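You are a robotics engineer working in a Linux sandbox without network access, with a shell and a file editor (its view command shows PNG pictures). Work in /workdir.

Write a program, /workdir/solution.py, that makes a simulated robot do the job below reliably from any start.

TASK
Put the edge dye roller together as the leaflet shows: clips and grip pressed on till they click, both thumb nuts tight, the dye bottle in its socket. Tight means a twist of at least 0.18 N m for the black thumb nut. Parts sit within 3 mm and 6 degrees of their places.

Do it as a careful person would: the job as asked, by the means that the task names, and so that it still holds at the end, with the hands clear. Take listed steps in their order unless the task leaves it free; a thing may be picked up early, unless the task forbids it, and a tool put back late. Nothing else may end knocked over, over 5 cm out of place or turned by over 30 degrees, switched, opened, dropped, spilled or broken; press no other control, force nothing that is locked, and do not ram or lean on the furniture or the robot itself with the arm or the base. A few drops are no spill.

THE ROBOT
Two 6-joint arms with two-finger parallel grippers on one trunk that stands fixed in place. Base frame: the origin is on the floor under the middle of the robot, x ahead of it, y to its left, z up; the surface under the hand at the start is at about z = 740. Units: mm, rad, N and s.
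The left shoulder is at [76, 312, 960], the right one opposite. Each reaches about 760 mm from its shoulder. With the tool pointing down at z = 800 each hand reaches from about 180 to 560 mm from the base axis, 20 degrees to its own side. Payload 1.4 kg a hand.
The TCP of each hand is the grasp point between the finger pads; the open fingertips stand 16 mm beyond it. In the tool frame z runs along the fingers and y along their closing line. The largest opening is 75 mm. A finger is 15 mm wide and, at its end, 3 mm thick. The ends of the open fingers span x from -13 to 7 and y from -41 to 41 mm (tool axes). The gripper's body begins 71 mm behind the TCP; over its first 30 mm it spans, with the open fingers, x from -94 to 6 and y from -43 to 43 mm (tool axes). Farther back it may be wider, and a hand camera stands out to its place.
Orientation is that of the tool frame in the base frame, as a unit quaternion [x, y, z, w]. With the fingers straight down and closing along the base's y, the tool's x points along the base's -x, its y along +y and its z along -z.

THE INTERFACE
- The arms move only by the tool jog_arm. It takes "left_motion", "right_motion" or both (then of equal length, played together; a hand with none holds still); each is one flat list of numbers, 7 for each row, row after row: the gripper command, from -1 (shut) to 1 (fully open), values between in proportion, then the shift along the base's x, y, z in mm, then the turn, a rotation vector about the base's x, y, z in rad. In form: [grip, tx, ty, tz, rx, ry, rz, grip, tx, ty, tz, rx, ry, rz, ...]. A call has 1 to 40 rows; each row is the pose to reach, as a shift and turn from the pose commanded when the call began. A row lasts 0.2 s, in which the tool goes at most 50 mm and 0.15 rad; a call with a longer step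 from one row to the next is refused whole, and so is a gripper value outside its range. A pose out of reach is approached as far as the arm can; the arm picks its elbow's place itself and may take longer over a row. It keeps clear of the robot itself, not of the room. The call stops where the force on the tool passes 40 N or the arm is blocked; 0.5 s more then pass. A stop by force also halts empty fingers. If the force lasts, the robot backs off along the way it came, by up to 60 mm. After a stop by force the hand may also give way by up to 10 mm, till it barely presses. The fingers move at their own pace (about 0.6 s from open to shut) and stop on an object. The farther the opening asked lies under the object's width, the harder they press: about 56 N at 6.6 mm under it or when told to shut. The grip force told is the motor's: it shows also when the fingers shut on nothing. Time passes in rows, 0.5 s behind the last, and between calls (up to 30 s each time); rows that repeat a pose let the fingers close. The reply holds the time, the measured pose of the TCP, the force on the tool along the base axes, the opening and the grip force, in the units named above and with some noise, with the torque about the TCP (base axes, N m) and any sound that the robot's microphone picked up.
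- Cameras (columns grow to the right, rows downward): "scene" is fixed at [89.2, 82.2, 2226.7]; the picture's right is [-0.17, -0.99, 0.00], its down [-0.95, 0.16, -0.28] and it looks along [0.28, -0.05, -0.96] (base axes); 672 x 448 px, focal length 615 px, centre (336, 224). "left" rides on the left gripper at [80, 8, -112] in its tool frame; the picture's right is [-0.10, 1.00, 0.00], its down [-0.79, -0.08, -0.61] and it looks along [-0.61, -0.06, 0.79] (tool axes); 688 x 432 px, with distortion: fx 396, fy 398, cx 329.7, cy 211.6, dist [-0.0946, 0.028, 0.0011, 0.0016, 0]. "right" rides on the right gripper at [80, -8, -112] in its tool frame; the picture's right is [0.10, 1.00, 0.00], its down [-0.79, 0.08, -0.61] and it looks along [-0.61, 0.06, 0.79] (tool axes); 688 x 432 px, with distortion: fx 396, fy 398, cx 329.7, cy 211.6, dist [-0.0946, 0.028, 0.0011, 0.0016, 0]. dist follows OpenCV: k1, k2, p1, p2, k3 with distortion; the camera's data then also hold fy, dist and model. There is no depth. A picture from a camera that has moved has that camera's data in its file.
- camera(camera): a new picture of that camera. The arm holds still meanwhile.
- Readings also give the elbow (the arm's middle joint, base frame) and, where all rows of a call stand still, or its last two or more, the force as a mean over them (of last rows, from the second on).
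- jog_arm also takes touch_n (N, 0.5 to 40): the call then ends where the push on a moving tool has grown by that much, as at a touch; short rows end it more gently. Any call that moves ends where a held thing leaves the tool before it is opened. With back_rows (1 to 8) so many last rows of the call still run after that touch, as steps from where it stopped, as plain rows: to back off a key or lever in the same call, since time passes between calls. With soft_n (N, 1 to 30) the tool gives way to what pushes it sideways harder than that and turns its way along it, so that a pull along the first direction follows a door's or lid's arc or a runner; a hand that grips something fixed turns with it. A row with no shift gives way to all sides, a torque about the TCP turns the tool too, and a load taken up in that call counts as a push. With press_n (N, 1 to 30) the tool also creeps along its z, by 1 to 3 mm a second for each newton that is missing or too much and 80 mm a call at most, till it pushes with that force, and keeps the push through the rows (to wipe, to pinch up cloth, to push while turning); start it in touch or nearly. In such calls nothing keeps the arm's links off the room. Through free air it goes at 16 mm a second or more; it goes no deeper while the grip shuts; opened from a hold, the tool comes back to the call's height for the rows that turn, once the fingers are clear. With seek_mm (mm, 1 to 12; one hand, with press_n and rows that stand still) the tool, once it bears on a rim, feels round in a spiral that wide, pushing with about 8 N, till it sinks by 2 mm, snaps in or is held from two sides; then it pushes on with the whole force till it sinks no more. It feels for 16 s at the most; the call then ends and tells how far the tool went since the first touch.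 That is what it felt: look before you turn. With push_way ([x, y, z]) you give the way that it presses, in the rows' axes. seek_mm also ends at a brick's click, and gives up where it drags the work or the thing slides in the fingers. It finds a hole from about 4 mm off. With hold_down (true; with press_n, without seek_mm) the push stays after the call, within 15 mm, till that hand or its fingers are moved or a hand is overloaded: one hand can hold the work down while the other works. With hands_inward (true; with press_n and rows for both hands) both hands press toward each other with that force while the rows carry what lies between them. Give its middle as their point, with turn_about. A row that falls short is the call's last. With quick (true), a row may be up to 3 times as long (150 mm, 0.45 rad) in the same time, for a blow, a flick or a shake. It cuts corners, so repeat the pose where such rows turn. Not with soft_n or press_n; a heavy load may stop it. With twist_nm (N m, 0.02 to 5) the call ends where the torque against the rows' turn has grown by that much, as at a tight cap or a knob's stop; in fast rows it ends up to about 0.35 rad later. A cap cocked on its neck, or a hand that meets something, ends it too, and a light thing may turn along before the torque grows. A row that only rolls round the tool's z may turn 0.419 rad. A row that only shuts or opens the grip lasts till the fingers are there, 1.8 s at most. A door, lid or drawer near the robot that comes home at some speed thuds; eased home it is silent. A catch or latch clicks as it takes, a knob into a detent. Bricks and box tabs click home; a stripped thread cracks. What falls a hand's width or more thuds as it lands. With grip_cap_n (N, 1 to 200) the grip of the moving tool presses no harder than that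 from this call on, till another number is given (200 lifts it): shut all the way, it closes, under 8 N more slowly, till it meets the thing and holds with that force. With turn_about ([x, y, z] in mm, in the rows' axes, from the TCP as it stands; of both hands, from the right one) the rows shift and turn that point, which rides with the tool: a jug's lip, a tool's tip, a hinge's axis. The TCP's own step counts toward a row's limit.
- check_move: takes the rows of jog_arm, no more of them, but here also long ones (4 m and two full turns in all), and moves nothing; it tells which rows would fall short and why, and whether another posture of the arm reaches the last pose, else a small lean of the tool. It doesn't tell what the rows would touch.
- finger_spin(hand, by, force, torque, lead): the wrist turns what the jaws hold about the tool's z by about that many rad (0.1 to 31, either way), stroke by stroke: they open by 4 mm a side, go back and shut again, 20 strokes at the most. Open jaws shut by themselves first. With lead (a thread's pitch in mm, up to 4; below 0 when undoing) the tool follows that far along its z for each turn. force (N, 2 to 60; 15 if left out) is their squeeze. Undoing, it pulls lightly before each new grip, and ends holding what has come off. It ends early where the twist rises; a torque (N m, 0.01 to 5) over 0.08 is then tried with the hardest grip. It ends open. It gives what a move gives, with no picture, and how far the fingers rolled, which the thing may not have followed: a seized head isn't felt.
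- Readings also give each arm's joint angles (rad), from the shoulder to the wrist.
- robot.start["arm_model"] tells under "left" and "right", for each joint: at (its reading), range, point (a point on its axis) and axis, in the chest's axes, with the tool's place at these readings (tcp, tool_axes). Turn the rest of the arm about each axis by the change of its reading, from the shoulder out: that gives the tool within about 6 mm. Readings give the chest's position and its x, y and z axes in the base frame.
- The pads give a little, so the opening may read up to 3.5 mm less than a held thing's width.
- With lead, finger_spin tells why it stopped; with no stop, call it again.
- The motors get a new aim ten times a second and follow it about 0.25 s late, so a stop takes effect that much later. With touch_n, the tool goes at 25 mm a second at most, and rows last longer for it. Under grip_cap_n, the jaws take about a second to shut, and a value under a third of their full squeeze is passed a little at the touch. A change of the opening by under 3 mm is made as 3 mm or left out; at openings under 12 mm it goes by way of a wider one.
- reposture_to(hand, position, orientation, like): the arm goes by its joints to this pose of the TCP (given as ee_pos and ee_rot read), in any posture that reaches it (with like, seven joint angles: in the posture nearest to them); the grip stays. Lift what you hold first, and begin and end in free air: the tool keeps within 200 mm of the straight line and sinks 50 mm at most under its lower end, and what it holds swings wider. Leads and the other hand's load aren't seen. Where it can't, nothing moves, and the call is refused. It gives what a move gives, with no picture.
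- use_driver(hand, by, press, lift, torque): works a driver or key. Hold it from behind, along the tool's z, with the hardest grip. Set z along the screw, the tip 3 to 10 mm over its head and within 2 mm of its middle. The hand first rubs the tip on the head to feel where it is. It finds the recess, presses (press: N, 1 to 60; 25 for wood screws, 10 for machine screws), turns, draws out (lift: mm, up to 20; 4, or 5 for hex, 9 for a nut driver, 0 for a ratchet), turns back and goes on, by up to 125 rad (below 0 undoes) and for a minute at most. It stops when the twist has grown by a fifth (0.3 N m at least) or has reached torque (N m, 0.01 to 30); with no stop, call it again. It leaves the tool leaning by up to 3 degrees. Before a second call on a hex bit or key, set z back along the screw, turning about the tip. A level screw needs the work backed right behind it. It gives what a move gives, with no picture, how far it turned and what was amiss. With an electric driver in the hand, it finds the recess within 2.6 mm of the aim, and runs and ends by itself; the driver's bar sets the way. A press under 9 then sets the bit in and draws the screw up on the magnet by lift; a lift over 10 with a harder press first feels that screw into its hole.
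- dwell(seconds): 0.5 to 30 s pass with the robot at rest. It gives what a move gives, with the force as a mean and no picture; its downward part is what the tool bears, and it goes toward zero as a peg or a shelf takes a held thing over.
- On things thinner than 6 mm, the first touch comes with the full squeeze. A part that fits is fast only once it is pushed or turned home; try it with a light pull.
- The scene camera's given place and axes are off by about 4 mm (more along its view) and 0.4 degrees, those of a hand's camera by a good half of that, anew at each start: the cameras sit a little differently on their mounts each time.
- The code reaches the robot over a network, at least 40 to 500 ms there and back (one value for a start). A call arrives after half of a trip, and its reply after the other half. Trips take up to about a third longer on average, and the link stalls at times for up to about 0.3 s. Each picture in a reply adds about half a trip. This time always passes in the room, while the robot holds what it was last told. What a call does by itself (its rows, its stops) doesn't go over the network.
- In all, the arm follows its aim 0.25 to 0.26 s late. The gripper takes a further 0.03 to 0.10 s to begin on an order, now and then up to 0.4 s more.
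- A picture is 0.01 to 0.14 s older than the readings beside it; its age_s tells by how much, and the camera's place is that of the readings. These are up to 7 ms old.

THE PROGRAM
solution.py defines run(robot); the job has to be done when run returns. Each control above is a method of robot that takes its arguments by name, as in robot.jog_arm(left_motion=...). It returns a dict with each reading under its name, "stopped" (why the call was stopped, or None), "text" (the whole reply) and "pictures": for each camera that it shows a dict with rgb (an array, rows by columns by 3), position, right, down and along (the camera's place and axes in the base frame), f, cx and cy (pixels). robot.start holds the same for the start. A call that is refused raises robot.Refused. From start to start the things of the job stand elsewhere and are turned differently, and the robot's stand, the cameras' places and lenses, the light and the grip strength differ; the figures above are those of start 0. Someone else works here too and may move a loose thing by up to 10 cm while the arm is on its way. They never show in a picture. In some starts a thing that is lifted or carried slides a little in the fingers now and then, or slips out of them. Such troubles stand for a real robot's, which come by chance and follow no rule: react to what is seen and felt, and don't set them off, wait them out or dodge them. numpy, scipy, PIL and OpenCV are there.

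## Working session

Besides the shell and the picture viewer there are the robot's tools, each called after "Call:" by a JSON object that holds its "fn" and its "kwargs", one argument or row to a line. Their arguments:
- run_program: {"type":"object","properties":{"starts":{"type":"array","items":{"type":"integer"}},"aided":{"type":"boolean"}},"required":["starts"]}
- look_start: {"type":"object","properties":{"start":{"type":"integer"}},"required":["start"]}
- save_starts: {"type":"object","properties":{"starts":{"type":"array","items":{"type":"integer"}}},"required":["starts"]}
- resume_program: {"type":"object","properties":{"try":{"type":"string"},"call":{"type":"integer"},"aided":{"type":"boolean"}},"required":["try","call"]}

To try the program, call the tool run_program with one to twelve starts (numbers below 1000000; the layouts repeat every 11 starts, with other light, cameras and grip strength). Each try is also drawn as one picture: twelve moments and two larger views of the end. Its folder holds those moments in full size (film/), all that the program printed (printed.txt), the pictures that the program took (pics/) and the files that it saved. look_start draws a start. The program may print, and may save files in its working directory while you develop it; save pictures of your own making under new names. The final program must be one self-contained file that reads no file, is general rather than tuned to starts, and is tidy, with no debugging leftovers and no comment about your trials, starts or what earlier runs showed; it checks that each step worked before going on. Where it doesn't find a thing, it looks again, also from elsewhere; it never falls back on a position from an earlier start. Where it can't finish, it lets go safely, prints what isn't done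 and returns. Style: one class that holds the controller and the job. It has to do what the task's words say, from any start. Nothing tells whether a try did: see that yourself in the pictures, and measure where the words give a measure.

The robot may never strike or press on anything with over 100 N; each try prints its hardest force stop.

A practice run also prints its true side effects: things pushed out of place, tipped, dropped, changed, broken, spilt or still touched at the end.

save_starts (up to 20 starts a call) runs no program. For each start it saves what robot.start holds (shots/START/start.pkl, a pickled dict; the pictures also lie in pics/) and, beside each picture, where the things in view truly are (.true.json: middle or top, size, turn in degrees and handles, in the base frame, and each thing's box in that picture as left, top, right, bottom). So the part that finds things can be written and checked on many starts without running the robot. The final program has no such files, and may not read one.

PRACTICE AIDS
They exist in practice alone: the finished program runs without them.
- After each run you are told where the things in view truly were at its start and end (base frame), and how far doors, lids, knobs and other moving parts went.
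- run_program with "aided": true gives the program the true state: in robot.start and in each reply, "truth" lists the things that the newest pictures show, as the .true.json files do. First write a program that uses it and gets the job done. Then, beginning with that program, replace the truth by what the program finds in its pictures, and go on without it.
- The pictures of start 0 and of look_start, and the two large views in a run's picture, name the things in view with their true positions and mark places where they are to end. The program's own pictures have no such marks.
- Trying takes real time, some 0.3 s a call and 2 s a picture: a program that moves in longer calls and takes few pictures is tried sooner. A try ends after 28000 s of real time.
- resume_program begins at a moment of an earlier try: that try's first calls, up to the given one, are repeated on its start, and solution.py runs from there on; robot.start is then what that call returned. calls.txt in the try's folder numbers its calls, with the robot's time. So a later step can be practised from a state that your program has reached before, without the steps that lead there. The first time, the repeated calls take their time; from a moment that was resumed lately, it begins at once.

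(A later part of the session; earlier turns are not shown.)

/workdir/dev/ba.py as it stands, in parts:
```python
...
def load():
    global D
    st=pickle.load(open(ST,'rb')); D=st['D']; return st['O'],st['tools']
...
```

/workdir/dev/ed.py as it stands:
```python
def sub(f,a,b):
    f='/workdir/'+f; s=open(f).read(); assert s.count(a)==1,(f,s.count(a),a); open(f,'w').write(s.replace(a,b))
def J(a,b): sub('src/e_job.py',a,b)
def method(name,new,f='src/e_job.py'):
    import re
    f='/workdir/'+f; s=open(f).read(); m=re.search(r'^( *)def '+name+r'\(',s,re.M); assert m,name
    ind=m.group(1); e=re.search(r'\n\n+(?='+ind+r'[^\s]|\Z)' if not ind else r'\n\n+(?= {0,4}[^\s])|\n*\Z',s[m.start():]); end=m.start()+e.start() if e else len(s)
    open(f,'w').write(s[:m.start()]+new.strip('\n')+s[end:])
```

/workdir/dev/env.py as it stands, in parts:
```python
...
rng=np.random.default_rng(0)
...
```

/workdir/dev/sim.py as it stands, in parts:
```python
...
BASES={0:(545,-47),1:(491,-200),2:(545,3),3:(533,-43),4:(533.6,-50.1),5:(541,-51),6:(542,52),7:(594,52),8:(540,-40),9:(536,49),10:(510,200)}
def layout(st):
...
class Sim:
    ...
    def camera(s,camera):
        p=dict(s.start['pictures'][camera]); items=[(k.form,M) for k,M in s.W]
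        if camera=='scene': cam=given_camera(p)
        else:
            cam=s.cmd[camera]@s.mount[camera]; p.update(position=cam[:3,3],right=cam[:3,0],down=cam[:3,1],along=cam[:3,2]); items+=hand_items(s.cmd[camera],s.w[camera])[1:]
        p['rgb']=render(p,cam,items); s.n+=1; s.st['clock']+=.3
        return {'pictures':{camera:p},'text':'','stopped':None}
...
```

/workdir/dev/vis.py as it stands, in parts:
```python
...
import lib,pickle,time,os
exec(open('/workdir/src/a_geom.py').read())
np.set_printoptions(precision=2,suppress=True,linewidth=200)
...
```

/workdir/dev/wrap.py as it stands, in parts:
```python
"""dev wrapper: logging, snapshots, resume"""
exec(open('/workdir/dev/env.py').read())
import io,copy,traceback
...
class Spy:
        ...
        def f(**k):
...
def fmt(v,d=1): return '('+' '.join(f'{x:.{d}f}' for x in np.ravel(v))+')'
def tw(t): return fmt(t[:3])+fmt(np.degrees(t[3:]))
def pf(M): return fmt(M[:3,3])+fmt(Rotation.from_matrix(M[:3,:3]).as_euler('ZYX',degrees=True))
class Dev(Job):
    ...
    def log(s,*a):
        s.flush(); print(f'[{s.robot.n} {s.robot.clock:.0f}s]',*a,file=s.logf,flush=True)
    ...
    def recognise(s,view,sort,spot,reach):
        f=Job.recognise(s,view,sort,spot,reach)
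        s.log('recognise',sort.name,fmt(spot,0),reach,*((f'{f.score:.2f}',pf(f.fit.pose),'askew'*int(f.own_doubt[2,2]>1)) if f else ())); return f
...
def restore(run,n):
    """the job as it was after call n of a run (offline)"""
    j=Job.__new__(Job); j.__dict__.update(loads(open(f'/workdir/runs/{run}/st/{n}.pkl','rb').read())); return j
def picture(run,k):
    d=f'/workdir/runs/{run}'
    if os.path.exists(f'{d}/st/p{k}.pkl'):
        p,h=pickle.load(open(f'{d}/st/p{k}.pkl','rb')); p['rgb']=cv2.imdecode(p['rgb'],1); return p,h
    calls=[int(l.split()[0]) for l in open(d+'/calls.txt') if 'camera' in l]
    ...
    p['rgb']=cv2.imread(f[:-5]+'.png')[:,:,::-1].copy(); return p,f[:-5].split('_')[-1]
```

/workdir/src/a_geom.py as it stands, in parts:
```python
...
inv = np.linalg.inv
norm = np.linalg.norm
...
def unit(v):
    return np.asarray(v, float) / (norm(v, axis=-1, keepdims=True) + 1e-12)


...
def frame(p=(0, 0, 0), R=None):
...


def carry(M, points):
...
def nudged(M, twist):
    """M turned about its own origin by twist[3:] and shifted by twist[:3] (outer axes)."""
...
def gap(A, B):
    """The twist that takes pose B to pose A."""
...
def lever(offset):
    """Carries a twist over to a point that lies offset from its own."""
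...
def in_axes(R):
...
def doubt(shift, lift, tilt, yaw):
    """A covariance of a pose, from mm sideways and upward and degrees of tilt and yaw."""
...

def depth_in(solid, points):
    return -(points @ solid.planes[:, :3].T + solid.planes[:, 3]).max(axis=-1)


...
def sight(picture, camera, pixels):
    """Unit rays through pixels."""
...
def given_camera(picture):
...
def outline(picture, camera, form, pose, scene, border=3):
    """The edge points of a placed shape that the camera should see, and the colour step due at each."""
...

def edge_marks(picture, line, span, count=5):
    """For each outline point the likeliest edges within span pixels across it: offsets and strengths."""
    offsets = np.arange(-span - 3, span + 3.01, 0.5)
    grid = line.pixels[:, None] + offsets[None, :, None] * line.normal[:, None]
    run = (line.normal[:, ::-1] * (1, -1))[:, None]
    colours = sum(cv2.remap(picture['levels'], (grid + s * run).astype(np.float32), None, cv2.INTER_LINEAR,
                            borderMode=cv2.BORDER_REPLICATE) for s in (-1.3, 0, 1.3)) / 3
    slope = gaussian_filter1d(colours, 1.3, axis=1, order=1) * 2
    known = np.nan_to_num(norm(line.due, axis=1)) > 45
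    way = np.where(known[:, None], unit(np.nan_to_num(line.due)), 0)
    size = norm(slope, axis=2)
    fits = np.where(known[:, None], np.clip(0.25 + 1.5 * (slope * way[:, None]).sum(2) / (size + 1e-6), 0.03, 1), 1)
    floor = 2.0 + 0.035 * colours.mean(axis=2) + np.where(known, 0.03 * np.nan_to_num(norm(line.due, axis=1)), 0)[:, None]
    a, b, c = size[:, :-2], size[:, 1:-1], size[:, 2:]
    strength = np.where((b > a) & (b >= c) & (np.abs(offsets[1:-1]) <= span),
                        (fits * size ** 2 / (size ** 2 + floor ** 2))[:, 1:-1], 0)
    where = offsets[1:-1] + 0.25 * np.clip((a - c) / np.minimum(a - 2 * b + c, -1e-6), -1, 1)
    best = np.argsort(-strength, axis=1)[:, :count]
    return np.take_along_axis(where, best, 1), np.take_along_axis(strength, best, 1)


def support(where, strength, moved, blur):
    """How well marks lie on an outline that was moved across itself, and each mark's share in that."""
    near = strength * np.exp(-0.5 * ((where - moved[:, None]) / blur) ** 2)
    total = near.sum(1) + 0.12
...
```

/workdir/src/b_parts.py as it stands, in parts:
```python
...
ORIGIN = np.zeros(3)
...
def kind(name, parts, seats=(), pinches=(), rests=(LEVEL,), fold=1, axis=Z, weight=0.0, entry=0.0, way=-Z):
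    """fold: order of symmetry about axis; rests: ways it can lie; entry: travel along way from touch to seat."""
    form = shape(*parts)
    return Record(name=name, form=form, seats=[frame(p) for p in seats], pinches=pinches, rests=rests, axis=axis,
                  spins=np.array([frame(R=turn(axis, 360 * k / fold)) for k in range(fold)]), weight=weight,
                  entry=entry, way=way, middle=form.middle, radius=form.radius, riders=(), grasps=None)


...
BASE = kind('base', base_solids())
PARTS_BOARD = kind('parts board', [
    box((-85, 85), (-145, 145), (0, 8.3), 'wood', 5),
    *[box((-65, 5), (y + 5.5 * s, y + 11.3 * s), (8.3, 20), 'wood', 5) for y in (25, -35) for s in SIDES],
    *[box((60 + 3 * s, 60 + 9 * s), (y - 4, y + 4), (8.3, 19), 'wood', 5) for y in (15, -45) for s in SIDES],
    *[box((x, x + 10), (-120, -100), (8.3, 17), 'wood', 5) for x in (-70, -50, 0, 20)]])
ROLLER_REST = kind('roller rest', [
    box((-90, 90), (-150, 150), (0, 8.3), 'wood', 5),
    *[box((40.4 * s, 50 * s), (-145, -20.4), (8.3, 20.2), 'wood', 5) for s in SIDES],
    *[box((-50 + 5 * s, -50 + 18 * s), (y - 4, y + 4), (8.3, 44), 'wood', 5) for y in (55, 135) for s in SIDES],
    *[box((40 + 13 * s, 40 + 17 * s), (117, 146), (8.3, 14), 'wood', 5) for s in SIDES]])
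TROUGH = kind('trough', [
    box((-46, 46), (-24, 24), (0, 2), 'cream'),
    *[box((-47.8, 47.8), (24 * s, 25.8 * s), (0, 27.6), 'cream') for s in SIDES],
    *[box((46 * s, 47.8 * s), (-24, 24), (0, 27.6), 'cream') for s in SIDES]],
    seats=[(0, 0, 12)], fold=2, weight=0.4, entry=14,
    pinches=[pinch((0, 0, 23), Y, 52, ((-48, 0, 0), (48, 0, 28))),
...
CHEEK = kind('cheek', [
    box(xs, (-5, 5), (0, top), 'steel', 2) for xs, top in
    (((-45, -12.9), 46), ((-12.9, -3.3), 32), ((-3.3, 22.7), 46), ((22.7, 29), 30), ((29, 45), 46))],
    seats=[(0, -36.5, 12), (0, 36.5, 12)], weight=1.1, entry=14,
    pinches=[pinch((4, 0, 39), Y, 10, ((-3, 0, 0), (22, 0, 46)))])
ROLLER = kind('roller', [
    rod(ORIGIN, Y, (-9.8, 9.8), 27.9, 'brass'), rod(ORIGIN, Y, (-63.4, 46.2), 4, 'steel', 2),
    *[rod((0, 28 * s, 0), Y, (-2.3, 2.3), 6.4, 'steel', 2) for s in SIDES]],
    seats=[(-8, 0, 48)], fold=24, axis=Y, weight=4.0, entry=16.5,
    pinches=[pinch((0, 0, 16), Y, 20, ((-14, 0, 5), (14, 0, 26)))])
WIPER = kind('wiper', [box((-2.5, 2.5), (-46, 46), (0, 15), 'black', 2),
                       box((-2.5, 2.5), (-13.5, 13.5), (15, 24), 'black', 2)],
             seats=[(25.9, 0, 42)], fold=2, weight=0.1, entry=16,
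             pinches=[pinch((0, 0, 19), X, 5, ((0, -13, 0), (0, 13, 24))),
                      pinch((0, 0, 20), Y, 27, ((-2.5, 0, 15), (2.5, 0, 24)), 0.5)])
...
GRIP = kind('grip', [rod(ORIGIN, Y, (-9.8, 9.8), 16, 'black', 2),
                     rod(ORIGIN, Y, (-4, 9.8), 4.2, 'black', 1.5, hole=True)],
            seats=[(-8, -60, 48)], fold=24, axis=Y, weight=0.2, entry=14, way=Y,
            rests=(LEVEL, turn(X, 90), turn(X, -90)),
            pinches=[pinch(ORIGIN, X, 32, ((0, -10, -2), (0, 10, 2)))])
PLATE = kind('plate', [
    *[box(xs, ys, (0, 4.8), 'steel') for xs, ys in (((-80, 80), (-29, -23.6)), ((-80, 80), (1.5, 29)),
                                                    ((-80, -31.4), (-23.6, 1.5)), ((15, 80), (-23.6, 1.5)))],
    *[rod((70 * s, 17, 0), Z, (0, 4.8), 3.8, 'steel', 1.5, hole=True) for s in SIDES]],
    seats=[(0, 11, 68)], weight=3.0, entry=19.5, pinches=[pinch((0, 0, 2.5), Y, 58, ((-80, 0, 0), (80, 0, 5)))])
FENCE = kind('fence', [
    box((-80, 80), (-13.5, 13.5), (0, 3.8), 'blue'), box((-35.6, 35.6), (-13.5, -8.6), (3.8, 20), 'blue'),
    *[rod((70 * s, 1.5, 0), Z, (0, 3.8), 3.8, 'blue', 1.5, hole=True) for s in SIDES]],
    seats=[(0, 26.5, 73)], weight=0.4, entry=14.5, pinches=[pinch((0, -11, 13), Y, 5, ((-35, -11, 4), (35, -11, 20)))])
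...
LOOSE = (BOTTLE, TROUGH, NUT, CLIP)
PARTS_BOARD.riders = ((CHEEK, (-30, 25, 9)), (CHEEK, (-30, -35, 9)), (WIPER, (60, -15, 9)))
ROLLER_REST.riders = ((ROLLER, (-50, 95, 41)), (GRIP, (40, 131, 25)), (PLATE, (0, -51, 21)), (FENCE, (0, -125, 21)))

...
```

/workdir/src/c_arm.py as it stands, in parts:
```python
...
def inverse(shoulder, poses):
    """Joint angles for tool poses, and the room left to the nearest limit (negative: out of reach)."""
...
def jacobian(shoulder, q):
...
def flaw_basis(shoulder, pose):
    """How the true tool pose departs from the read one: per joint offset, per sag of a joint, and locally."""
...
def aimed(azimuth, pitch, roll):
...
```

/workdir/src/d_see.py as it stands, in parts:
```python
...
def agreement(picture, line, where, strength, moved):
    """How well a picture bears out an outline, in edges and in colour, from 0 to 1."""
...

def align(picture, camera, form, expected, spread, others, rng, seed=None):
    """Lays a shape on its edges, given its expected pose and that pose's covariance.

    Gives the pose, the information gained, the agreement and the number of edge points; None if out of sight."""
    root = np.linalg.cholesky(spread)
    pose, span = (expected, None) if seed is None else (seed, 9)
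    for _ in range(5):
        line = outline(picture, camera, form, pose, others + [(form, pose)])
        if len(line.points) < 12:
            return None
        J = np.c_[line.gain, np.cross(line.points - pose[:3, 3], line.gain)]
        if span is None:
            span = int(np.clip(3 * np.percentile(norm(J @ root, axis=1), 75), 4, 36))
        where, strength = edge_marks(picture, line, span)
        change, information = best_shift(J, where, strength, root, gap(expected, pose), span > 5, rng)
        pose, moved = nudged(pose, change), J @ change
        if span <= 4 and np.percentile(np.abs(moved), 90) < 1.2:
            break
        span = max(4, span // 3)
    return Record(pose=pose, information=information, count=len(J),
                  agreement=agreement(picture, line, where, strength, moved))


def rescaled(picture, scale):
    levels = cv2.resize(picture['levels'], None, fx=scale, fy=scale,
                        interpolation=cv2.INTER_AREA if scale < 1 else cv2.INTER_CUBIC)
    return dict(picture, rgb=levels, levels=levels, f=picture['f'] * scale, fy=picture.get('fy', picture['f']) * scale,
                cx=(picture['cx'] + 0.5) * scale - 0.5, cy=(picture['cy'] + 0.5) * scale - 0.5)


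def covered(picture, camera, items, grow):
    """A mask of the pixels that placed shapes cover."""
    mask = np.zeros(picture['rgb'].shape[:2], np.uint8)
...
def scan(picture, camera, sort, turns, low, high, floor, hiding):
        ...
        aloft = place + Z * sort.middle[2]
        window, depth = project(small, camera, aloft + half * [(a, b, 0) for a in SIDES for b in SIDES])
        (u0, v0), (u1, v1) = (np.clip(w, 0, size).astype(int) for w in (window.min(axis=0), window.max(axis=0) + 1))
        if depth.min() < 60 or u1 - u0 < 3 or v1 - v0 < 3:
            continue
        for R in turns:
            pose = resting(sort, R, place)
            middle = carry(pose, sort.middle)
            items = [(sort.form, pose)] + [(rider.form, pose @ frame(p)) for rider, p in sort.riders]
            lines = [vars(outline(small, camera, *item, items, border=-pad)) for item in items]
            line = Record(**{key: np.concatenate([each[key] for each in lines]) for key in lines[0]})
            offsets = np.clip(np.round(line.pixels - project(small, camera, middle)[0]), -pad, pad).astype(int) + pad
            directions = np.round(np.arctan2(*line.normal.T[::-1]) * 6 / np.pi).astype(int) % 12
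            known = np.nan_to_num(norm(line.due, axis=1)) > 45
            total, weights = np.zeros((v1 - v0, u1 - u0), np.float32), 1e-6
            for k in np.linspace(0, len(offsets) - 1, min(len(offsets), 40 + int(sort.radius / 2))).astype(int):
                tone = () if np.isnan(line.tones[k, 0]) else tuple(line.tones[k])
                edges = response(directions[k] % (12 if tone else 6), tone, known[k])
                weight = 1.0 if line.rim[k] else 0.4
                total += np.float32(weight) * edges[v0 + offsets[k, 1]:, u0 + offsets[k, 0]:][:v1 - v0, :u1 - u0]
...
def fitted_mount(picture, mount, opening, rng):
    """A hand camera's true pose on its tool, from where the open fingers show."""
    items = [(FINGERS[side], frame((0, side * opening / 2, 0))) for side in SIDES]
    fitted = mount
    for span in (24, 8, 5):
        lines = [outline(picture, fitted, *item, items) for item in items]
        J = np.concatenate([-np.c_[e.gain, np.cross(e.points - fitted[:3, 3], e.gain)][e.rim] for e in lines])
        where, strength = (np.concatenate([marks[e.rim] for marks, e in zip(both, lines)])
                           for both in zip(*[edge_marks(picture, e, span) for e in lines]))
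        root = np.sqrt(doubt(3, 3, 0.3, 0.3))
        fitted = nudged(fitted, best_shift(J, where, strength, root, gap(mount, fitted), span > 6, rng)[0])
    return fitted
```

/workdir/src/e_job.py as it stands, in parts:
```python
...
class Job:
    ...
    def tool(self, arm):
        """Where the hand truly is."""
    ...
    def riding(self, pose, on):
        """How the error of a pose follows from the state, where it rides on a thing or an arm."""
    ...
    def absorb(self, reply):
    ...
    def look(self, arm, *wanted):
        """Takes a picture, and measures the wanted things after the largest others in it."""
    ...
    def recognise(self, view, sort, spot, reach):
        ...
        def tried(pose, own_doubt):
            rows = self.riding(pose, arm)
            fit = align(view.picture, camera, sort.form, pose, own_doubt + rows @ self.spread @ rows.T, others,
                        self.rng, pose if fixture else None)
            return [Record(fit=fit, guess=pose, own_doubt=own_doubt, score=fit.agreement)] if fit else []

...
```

View /workdir/tmp/a.png

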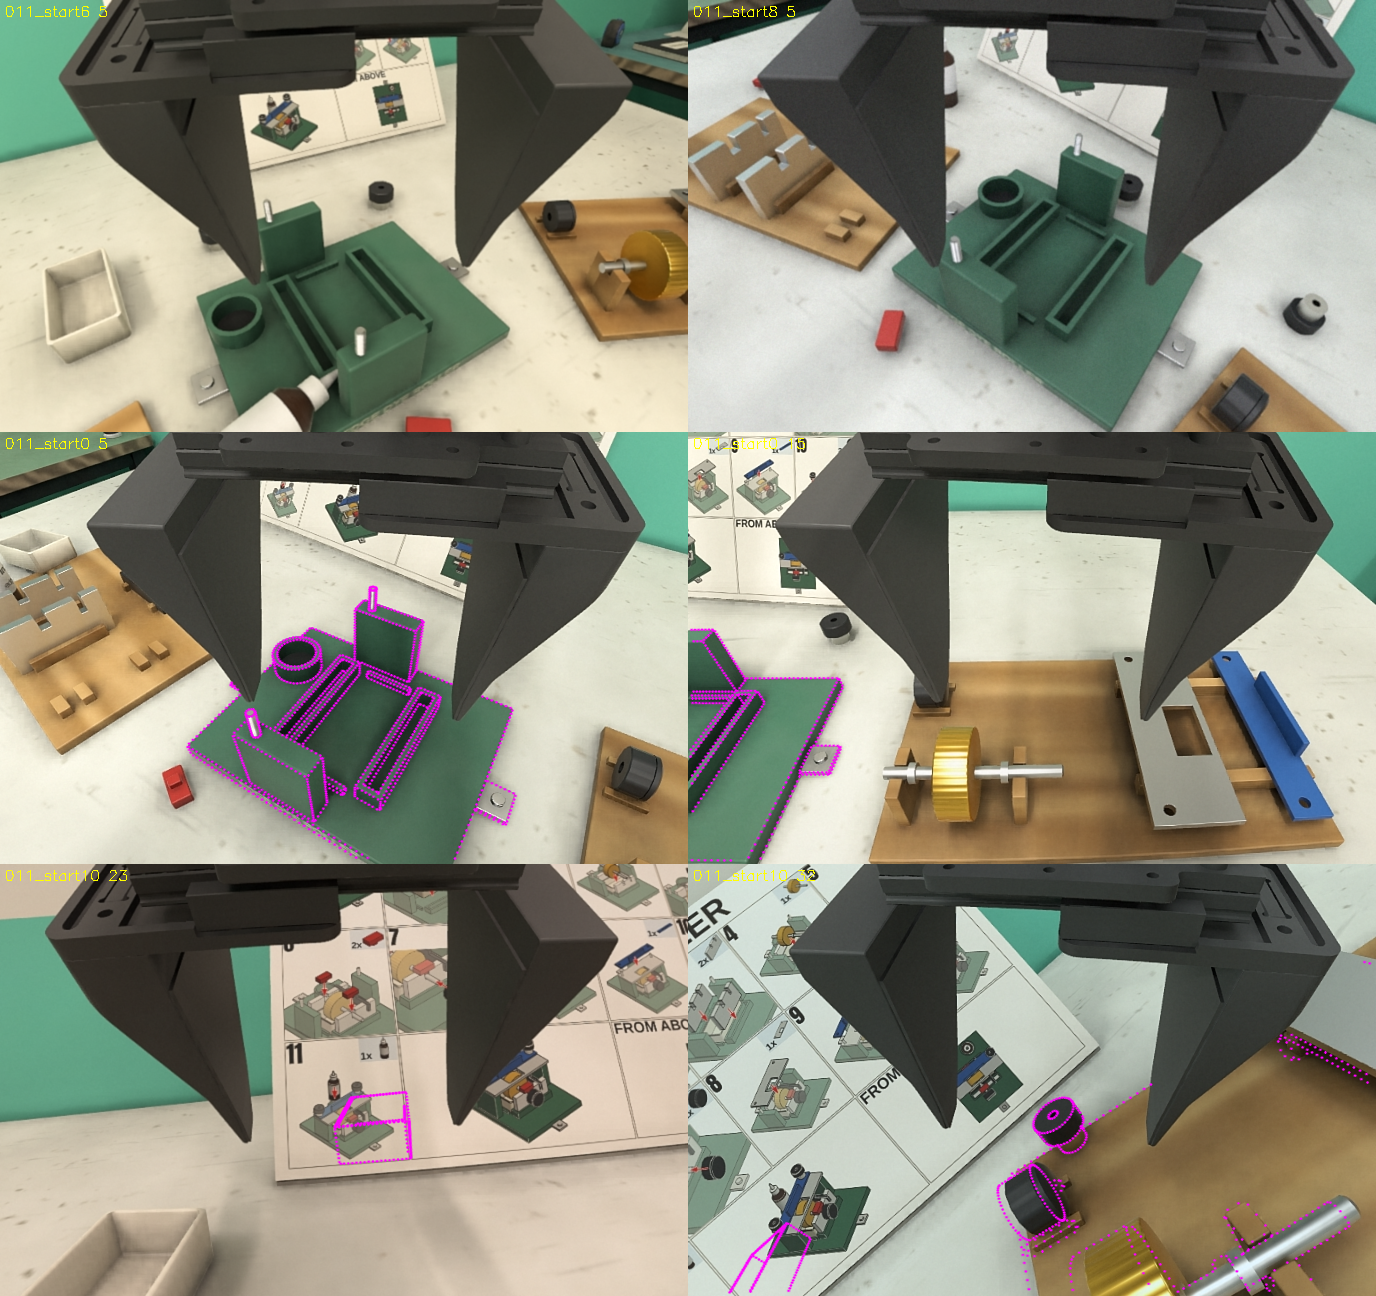

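```bash
cd /workdir; python3 - <<'E'
import sys; sys.path.insert(0,'/workdir/dev')
from ed import *
method('edge_marks','''
def edge_marks(picture, line, span, count=5):
    """For each outline point the likeliest edges within span pixels across it: offsets and strengths."""
    offsets = np.arange(-span - 3, span + 3.01, 0.5)
    grid = line.pixels[:, None] + offsets[None, :, None] * line.normal[:, None]
    run = (line.normal[:, ::-1] * (1, -1))[:, None]
    strips = [cv2.remap(picture['levels'], (grid + s * run).astype(np.float32), None, cv2.INTER_LINEAR,
                        borderMode=cv2.BORDER_REPLICATE) for s in (-1.3, 0, 1.3)]
    colours = sum(strips) / 3
    slope = gaussian_filter1d(colours, 1.3, axis=1, order=1) * 2
    askew = norm(gaussian_filter1d(strips[2] - strips[0], 1.3, axis=1), axis=2) / 2.6
    contrast = np.nan_to_num(norm(line.due, axis=1))[:, None]
    known = contrast > 45
    size = norm(slope, axis=2)
    alike = (slope * unit(np.nan_to_num(line.due))[:, None]).sum(2) / (size + 1e-6)
    fits = np.where(known, np.clip(0.25 + 1.5 * alike, 0.03, 1), 1)
    floor = 1.5 + 0.025 * colours.mean(axis=2) + 0.025 * contrast * known
    a, b, c = size[:, :-2], size[:, 1:-1], size[:, 2:]
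    strength = np.where((b > a) & (b >= c) & (np.abs(offsets[1:-1]) <= span),
                        (fits * size ** 2 / (size ** 2 + floor ** 2 + 5 * askew ** 2))[:, 1:-1], 0)
    where = offsets[1:-1] + 0.25 * np.clip((a - c) / np.minimum(a - 2 * b + c, -1e-6), -1, 1)
    best = np.argsort(-strength, axis=1)[:, :count]
    return np.take_along_axis(where, best, 1), np.take_along_axis(strength, best, 1)
''','src/a_geom.py')
method('best_shift','''
def best_shift(J, where, strength, root, mean, span, rng):
    """The parameter change (prior: mean, and root of the covariance) that lays an outline on marks within span.

    Returns the change and the information that the picture gives about it."""
    A = J @ root
    rest = J @ mean
    worth = min(1.0, 6.0 / np.sqrt(len(J)))

    def settle(e):
        for blur in (1.8, 1.4, 1.1, 0.9, 0.8, 0.7):
            share = support(where, strength, A @ e + rest, blur)[1]
            w = share.sum(1) * worth / blur ** 2
            aim = (share * where).sum(1) / (share.sum(1) + 1e-9) - rest
            e = np.linalg.solve((A.T * w) @ A + np.eye(6), A.T @ (w * aim))
        fit = support(where, strength, A @ e + rest, 1.0)[0]
        return worth * np.log(fit + 0.2).sum() - 0.5 * e @ e, e, w

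    def scattered(seeds, count, pixels):
        scatter = np.linalg.cholesky(inv(A.T @ A / len(A) * 6 / pixels ** 2 + np.eye(6)))
        steps = rng.normal(size=(count * len(seeds), 6)) * rng.uniform(0.4, 1.3, (count * len(seeds), 1))
        return np.r_[seeds, np.repeat(seeds, count, axis=0) + steps @ scatter.T]

    kept = here = np.linalg.solve(root, -mean)[None]
    if span > 5:
        bins = np.arange(-span - 6, span + 6, 0.5)
        few = rng.permutation(len(J))[:240]
        for count, pixels, blur, keep in ((1800, span * 0.7, max(1.8, span / 6), 40),
                                          (30, span * 0.3, max(1.5, span / 9), 20), (30, span * 0.15, 1.2, 4)):
            tries = scattered(kept, count, pixels)
            table = np.log(0.2 + (strength[few, :, None] * np.exp(
                -0.5 * ((where[few, :, None] - bins) / blur) ** 2)).max(1))
            at = np.clip((tries @ A[few].T + rest[few] - bins[0]) * 2 + 0.5, 0, len(bins) - 1).astype(int)
            score = table[np.arange(len(few)), at].mean(1) * len(J) * worth - 0.5 * (tries ** 2).sum(1)
            kept = tries[np.argsort(-score)[:keep]]
        kept = np.r_[here, kept]
    _, e, w = max(map(settle, kept), key=lambda r: r[0])
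    return root @ e + mean, (J.T * w) @ J
''','src/a_geom.py')
method('align','''
def align(picture, camera, form, expected, spread, others, rng, seed=None):
    """Lays a shape on its edges, coarse to fine, given its expected pose and that pose's covariance.

    seed: a pose that is about right in the picture. Gives the pose, the information gained and the agreement;
    None if the shape is out of sight."""
    root = np.linalg.cholesky(spread)
    pose, left_open = expected, spread
    if seed is not None:
        sight_line = carry(seed, form.middle) - camera[:3, 3]
        sideways = np.cross(np.eye(3), unit(sight_line)) @ lever(seed[:3, :3] @ form.middle)[:3]
        pose, left_open = seed, inv(inv(spread) + sideways.T @ sideways / (1 + form.radius / 40) ** 2)
    line = outline(picture, camera, form, pose, others + [(form, pose)])
    if len(line.points) < 12:
        return None
    J = np.c_[line.gain, np.cross(line.points - pose[:3, 3], line.gain)]
    span = np.clip(3 * np.percentile(np.sqrt((J @ left_open * J).sum(1)), 75), 4, 60)
    for _ in range(7):
        scale = min(1.0, 16 / span)
        shown = rescaled(picture, scale) if scale < 1 else picture
        line = outline(shown, camera, form, pose, others + [(form, pose)])
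        if len(line.points) < 12:
            return None
        J = np.c_[line.gain, np.cross(line.points - pose[:3, 3], line.gain)]
        where, strength = edge_marks(shown, line, round(span * scale))
        change, information = best_shift(J, where, strength, root, gap(expected, pose), span * scale, rng)
        pose, moved = nudged(pose, change), J @ change
        if span <= 5 and np.percentile(np.abs(moved), 90) < 1.2:
            break
        span = max(4, span / 3, min(span / 1.5, np.percentile(np.abs(moved), 90) / scale))
    return Record(pose=pose, information=information, agreement=agreement(shown, line, where, strength, moved))
''','src/d_see.py')
sub('src/d_see.py','gap(mount, fitted), span > 6, rng)','gap(mount, fitted), span, rng)')
sub('src/d_see.py','''            items = [(sort.form, pose)] + [(rider.form, pose @ frame(p)) for rider, p in sort.riders]
            lines = [vars(outline(small, camera, *item, items, border=-pad)) for item in items]
            line = Record(**{key: np.concatenate([each[key] for each in lines]) for key in lines[0]})
''','''            line = outline(small, camera, sort.laden, pose, [(sort.laden, pose)], border=-pad)
''')
sub('src/a_geom.py','''def depth_in(solid''','''def set_off(solid, by):
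    planes = np.c_[solid.planes[:, :3], solid.planes[:, 3] - solid.planes[:, :3] @ by]
    return Record(planes=planes, corners=solid.corners + by, tone=solid.tone, middle=solid.middle + by,
                  radius=solid.radius)


def depth_in(solid''')
sub('src/b_parts.py','riders=(), grasps=None)','riders=(), laden=form, grasps=None)')
sub('src/b_parts.py','''PARTS_BOARD.riders = ((CHEEK, (-30, 25, 9)), (CHEEK, (-30, -35, 9)), (WIPER, (60, -15, 9)))
ROLLER_REST.riders = ((ROLLER, (-50, 95, 41)), (GRIP, (40, 131, 25)), (PLATE, (0, -51, 21)), (FENCE, (0, -125, 21)))''','''

def stow(board, *riders):
    """Tells which parts lie ready on a board, and where."""
    forms = [(board.form, ORIGIN)] + [(sort.form, np.array(place, float)) for sort, place in riders]
    board.riders = riders
    board.laden = Record(solids=[set_off(solid, place) for form, place in forms for solid in form.solids],
                         rows=np.concatenate([form.rows + np.outer((1, 0, 0, 0), place) for form, place in forms]),
                         tones=np.concatenate([form.tones for form, _ in forms]),
                         middle=board.middle, radius=board.radius)


stow(PARTS_BOARD, (CHEEK, (-30, 25, 9)), (CHEEK, (-30, -35, 9)), (WIPER, (60, -15, 9)))
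stow(ROLLER_REST, (ROLLER, (-50, 95, 41)), (GRIP, (40, 131, 25)), (PLATE, (0, -51, 21)), (FENCE, (0, -125, 21)))''')
J('''            fit = align(view.picture, camera, sort.form, pose, own_doubt + rows @ self.spread @ rows.T, others,
                        self.rng, pose if fixture else None)''','''            fit = align(view.picture, camera, sort.laden, pose, own_doubt + rows @ self.spread @ rows.T, others,
                        self.rng, pose)''')
E
cat > tmp/t3.py <<'E'
exec(open('/workdir/dev/wrap.py').read())
for run,k,sort,spot in (('011_start6',5,BASE,(532,59)),('011_start8',5,BASE,(526,-49)),('011_start0',5,BASE,(545,-45)),('011_start0',15,ROLLER_REST,(554,-362)),('011_start1',15,ROLLER_REST,(456,-532)),('011_start10',14,ROLLER_REST,(533,-112)),('011_start10',23,TROUGH,(789,240)),('011_start1',24,TROUGH,(258,136))):
    p,h=picture(run,k); j=restore(run,k-1); arm=j.arms[h=='right']; p['levels']=p['rgb']*np.median(arm.gains,axis=0).astype('f'); o=''
    for rep in range(3):
        t=time.time(); f=j.recognise(Record(arm=arm,picture=p),sort,np.r_[spot,760.],45); o+=f' {f.score:.2f}'
    print(run,sort.name,o,pf(f.fit.pose),round(time.time()-t,2))
E
timeout 300 python3 tmp/t3.py
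```

```text
011_start6 base  0.71 0.71 0.71 (526.2 57.7 731.0)(-1.9 2.6 1.9) 0.34
011_start8 base  0.66 0.66 0.66 (542.8 -28.9 755.5)(-1.6 -3.2 4.9) 0.34
011_start0 base  0.74 0.74 0.74 (539.0 -35.9 748.4)(2.6 -3.0 1.0) 0.38
011_start0 roller rest  0.63 0.63 0.63 (534.9 -390.8 739.9)(-0.4 0.0 -1.0) 0.41
011_start1 roller rest  0.61 0.61 0.61 (446.6 -543.6 743.4)(-13.6 -0.1 -1.1) 0.33
011_start10 roller rest  0.67 0.67 0.67 (548.6 -103.7 747.1)(-21.7 -2.0 1.4) 0.42
011_start10 trough  0.46 0.60 0.54 (738.7 232.4 726.6)(83.5 -0.0 28.9) 0.38
011_start1 trough  0.71 0.71 0.72 (253.7 138.8 734.7)(121.1 -0.2 -0.2) 0.44
```

```bash
cd /workdir; cat > tmp/t4.py <<'E'
exec(open('/workdir/dev/sim.py').read().split("if __name__")[0])
BASES[10]=(483,200); BASES[1]=(486,-198); BASES[8]=(531,-45); BASES[6]=(535,55)
out=[]
for st in map(int,sys.argv[1:]):
    run=f'011_start{st}'; calls=[int(l.split()[0]) for l in open(f'runs/{run}/calls.txt') if 'camera' in l]
    j=restore(run,0); FLAW_DOUBT[10:]=np.square([4]*3+[rad(1.2)]*3); FLAW_DOUBT[:6]=rad(2)**2; j.spread[:32,:32]=np.diag(np.r_[FLAW_DOUBT,FLAW_DOUBT])
    for s,M in layout(st):
        if s is BASE: j.add(s,M,doubt(7,.1,.05,1.5))
        elif s not in (CLIP,BOTTLE,TROUGH) and not (s is NUT and st==8): j.add(s,M,doubt(.6,.3,.1,.4))
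    for rep in range(2):
      for k in calls:
        p,h=picture(run,k)
        if h=='scene': continue
        arm=j.arms[h=='right']; read=given_camera(p)@inv(arm.given)
        r={a.name+key:v for a in j.arms for key,v in (('_ee_pos',(read if a is arm else a.read)[:3,3]),('_ee_rot',Rotation.from_matrix((read if a is arm else a.read)[:3,:3]).as_quat()),('_gripper_width',75.),('_wrist_force',ORIGIN),('_ft_torque',ORIGIN))}
        j.absorb(r); j.robot=Record(camera=lambda camera:{'pictures':{camera:p}})
        for t in j.things: t.agreement=None
        j.look(arm); R=j.riding(j.tool(arm),arm); S=R@j.spread@R.T; sd=np.sqrt(np.diag(S))
        if rep and sd[:3].max()<2 and max([t.agreement or 0 for t in j.things])>.55: out.append((st,h,k,read,gap(j.tool(arm),read),S,arm.shoulder))
    print(st,'base',pf(j.things[0].pose),len(out))
pickle.dump(out,open(f'tmp/fl{sys.argv[1]}.pkl','wb'))
E
(timeout 500 python3 tmp/t4.py 0 1 > tmp/o1.txt 2>&1 & timeout 500 python3 tmp/t4.py 6 8 10 > tmp/o2.txt 2>&1; wait); cat tmp/o1.txt tmp/o2.txt
cat > tmp/t5.py <<'E'
exec(open('/workdir/dev/wrap.py').read())
D=pickle.load(open('tmp/fl0.pkl','rb'))+pickle.load(open('tmp/fl6.pkl','rb')); RES=[]
for key in sorted({d[:2] for d in D}):
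    G=[d for d in D if d[:2]==key]
    if len(G)<4: continue
    B=[flaw_basis(d[6],d[3])[:,:10] for d in G]; W=[inv(d[5]+np.diag(FLAW_DOUBT[10:])) for d in G]
    H=sum(b.T@w@b for b,w in zip(B,W))+np.diag(1/FLAW_DOUBT[:10]/4); x=np.linalg.solve(H,sum(b.T@w@d[4] for b,w,d in zip(B,W,G)))
    E=np.array([d[4] for d in G]); R=E-np.array(B)@x
    print(key,len(G),'mean',tw(E.mean(0)),'x',fmt(np.degrees(x)),'res',fmt(R.std(0)[:3]),fmt(np.degrees(R.std(0)[3:]),2))
    RES+=[np.degrees(np.linalg.solve(jacobian(d[6],inverse(d[6],d[3])[0]),r)) for d,r in zip(G,R)]
print(np.std(RES,axis=0))
E
timeout 100 python3 tmp/t5.py
```

```text
0 base (532.8 -49.4 740.1)(-0.1 0.1 0.0) 50
1 base (483.2 -199.2 740.1)(-0.1 0.0 -0.0) 67
6 base (534.0 50.4 740.1)(-0.1 0.1 -0.0) 16
8 base (532.7 -49.7 740.1)(0.0 0.0 0.0) 31
10 base (482.4 198.9 740.1)(0.0 -0.0 0.0) 47
(0, 'left') 23 mean (0.5 0.7 3.4)(-0.7 -1.8 -3.7) x (0.4 -3.1 2.5 -2.2 -1.4 -3.9 -3.1 1.6 -4.1 -5.0) res (0.8 2.3 1.7) (0.37 0.32 0.19)
(0, 'right') 27 mean (0.1 -2.7 -1.5)(1.1 2.9 -2.7) x (-0.7 3.5 -3.9 4.0 0.5 -2.2 2.6 -1.5 -0.9 4.3) res (1.7 3.1 2.1) (0.67 0.37 0.17)
(1, 'left') 5 mean (0.2 1.2 0.7)(0.0 0.4 -0.9) x (0.3 -0.5 0.2 0.7 -0.4 -1.1 -1.4 2.6 -1.4 -3.3) res (0.8 0.8 0.3) (0.18 0.13 0.23)
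(1, 'right') 12 mean (0.3 -1.3 0.1)(-0.9 1.4 -1.2) x (0.2 1.4 -1.8 2.5 -1.3 -1.2 0.6 0.6 -1.5 1.3) res (1.5 2.4 0.6) (0.72 0.29 0.20)
(6, 'left') 12 mean (-1.7 0.0 5.0)(-1.0 -2.8 1.8) x (0.2 -4.8 4.1 -3.1 -0.4 1.7 -5.8 5.6 -9.6 5.2) res (1.3 4.3 2.3) (0.26 0.48 0.19)
(6, 'right') 4 mean (-0.2 -1.9 7.3)(3.4 -0.1 -1.1) x (-1.5 -1.6 -0.3 0.7 3.1 -0.2 -2.3 -0.3 1.0 1.4) res (1.0 1.6 1.3) (0.47 0.19 0.25)
(8, 'left') 6 mean (-2.8 0.9 0.5)(-1.0 0.5 1.6) x (0.5 -0.5 -0.0 0.7 -0.5 1.4 -1.0 0.9 -2.5 -4.9) res (0.9 1.2 1.0) (0.19 0.12 0.31)
(8, 'right') 9 mean (-2.6 -3.5 -6.0)(-2.6 4.3 1.6) x (0.1 4.8 -4.6 5.7 -1.4 1.8 2.4 0.5 -4.7 8.1) res (1.7 5.4 3.6) (0.83 0.54 0.20)
(10, 'left') 12 mean (-0.1 -0.6 0.9)(0.8 0.6 1.6) x (-0.4 0.0 -0.6 0.9 1.2 1.9 -0.7 0.1 -3.7 -1.3) res (1.2 1.7 0.3) (0.25 0.11 0.12)
(10, 'right') 4 mean (-0.6 -8.2 -4.2)(-0.5 3.0 -1.1) x (-1.1 1.8 -1.5 3.0 0.6 -0.5 0.6 2.1 -4.8 6.7) res (1.7 1.8 0.5) (0.50 0.65 0.67)
[0.47 1.12 2.19 1.51 0.5  0.51]
```

```bash
cd /workdir; cat > tmp/t5.py <<'E'
exec(open('/workdir/dev/wrap.py').read())
from scipy.optimize import minimize
D=pickle.load(open('tmp/fl0.pkl','rb'))+pickle.load(open('tmp/fl6.pkl','rb'))
def feats(d):
    M=d[3]; q=inverse(d[6],M)[0]; J=jacobian(d[6],q); A=in_axes(M); I=np.eye(6); rel=(M[:3,3]-d[6]-(300,0,-60))/300
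    F=dict(joint=J*rad(1),sag=J[:,1:5]*J[2,1:5]/1000*rad(1),toolp=A[:,:3],toolr=A[:,3:]*rad(1),basep=I[:,:3],baser=I[:,3:]*rad(1),
      jrot=np.r_[J[:3]*0,J[3:]]*rad(1),sagrot=np.r_[J[:3]*0,J[3:]][:,1:5]*J[2,1:5]/1000*rad(1),jscale=J*(q-(0,.5,1.5,.8,0,0))*rad(1),
      linp=np.concatenate([I[:,:3]*r for r in rel],1),linr=np.concatenate([I[:,3:]*r for r in rel],1)*rad(1))
    return F
GS=[]
for key in sorted({d[:2] for d in D}):
    G=[d for d in D if d[:2]==key]; F=[feats(d) for d in G]
    if len(G)>3: GS.append((np.concatenate([d[4] for d in G]),{k:np.concatenate([f[k] for f in F]) for k in F[0]},__import__('scipy.linalg').linalg.block_diag(*[d[5] for d in G]),len(G)))
def fit(names):
    def nll(x):
        s=np.exp(2*x); t=0
        for y,F,S,n in GS:
            K=S+np.diag(np.tile([s[0]]*3+[s[1]*rad(1)**2]*3,n))+sum(v*F[k]@F[k].T for k,v in zip(names,s[2:])); L=np.linalg.cholesky(K); t+=np.log(np.diag(L)).sum()+.5*(np.linalg.solve(L,y)**2).sum()
        return t
    r=minimize(nll,np.zeros(len(names)+2),method='L-BFGS-B',bounds=[(-4,3)]*(len(names)+2),options=dict(maxiter=40)); print(round(r.fun),dict(zip(['jp','jr']+names,np.exp(r.x).round(2).tolist())),flush=True)
fit(['joint','sag']); fit(['joint','sag','toolp','toolr']); fit(['joint','sag','basep','baser']); fit(['joint','sag','jrot','sagrot']); fit(list(GS[0][1]))
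E
timeout 400 python3 tmp/t5.py
```

```text
-864 {'jp': 2.61, 'jr': 0.33, 'joint': 2.05, 'sag': 1.5}
-875 {'jp': 2.5, 'jr': 0.33, 'joint': 1.77, 'sag': 1.39, 'toolp': 1.06, 'toolr': 0.38}
-1170 {'jp': 1.08, 'jr': 0.16, 'joint': 1.77, 'sag': 2.28, 'basep': 5.96, 'baser': 0.68}
-927 {'jp': 2.45, 'jr': 0.31, 'joint': 0.47, 'sag': 1.07, 'jrot': 1.38, 'sagrot': 1.24}
-1194 {'jp': 0.97, 'jr': 0.14, 'joint': 1.51, 'sag': 1.65, 'toolp': 0.52, 'toolr': 0.09, 'basep': 5.55, 'baser': 0.7, 'jrot': 0.34, 'sagrot': 0.86, 'jscale': 0.02, 'linp': 1.19, 'linr': 0.12}
```

```bash
cd /workdir; python3 - <<'E'
s=open('tmp/t5.py').read()
s=s.replace("    return F\n","""    sd=np.sign(d[6][1])
    for nm,(p,pit) in dict(a=((350,250,900),0),b=((450,200,820),0),c=((450,200,820),20),d=((400,250,850),10),e=((500,150,850),15)).items():
        J0=jacobian(d[6],inverse(d[6],frame(np.array(p)*(1,sd,1),aimed(0,pit,0)))[0]); J0[3:]=0
        F['j'+nm]=(J-J0)*rad(1); F['s'+nm]=(J[:,1:5]*J[2,1:5]-J0[:,1:5]*J0[2,1:5])/1000*rad(1)
    return F
""")
s=s[:s.index("fit(['joint','sag']);")]+"""
for n in 'abcde': fit(['j'+n,'s'+n,'basep','baser'])
fit(['jd','sag','basep','baser']); fit(['jd','sd','basep','baser','linp'])
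"""
open('tmp/t5.py','w').write(s)
E
timeout 400 python3 tmp/t5.py
```

```text
-1198 {'jp': 1.07, 'jr': 0.15, 'ja': 1.79, 'sa': 2.52, 'basep': 2.26, 'baser': 0.68}
-1199 {'jp': 1.07, 'jr': 0.15, 'jb': 1.81, 'sb': 2.43, 'basep': 2.23, 'baser': 0.68}
-1190 {'jp': 1.08, 'jr': 0.15, 'jc': 1.8, 'sc': 2.26, 'basep': 3.06, 'baser': 0.68}
-1201 {'jp': 1.07, 'jr': 0.15, 'jd': 1.81, 'sd': 2.33, 'basep': 2.05, 'baser': 0.68}
-1190 {'jp': 1.08, 'jr': 0.15, 'je': 1.81, 'se': 2.32, 'basep': 3.14, 'baser': 0.68}
-1191 {'jp': 1.07, 'jr': 0.16, 'jd': 1.79, 'sag': 2.09, 'basep': 2.51, 'baser': 0.67}
-1218 {'jp': 0.92, 'jr': 0.15, 'jd': 1.8, 'sd': 2.15, 'basep': 1.95, 'baser': 0.7, 'linp': 1.92}
```

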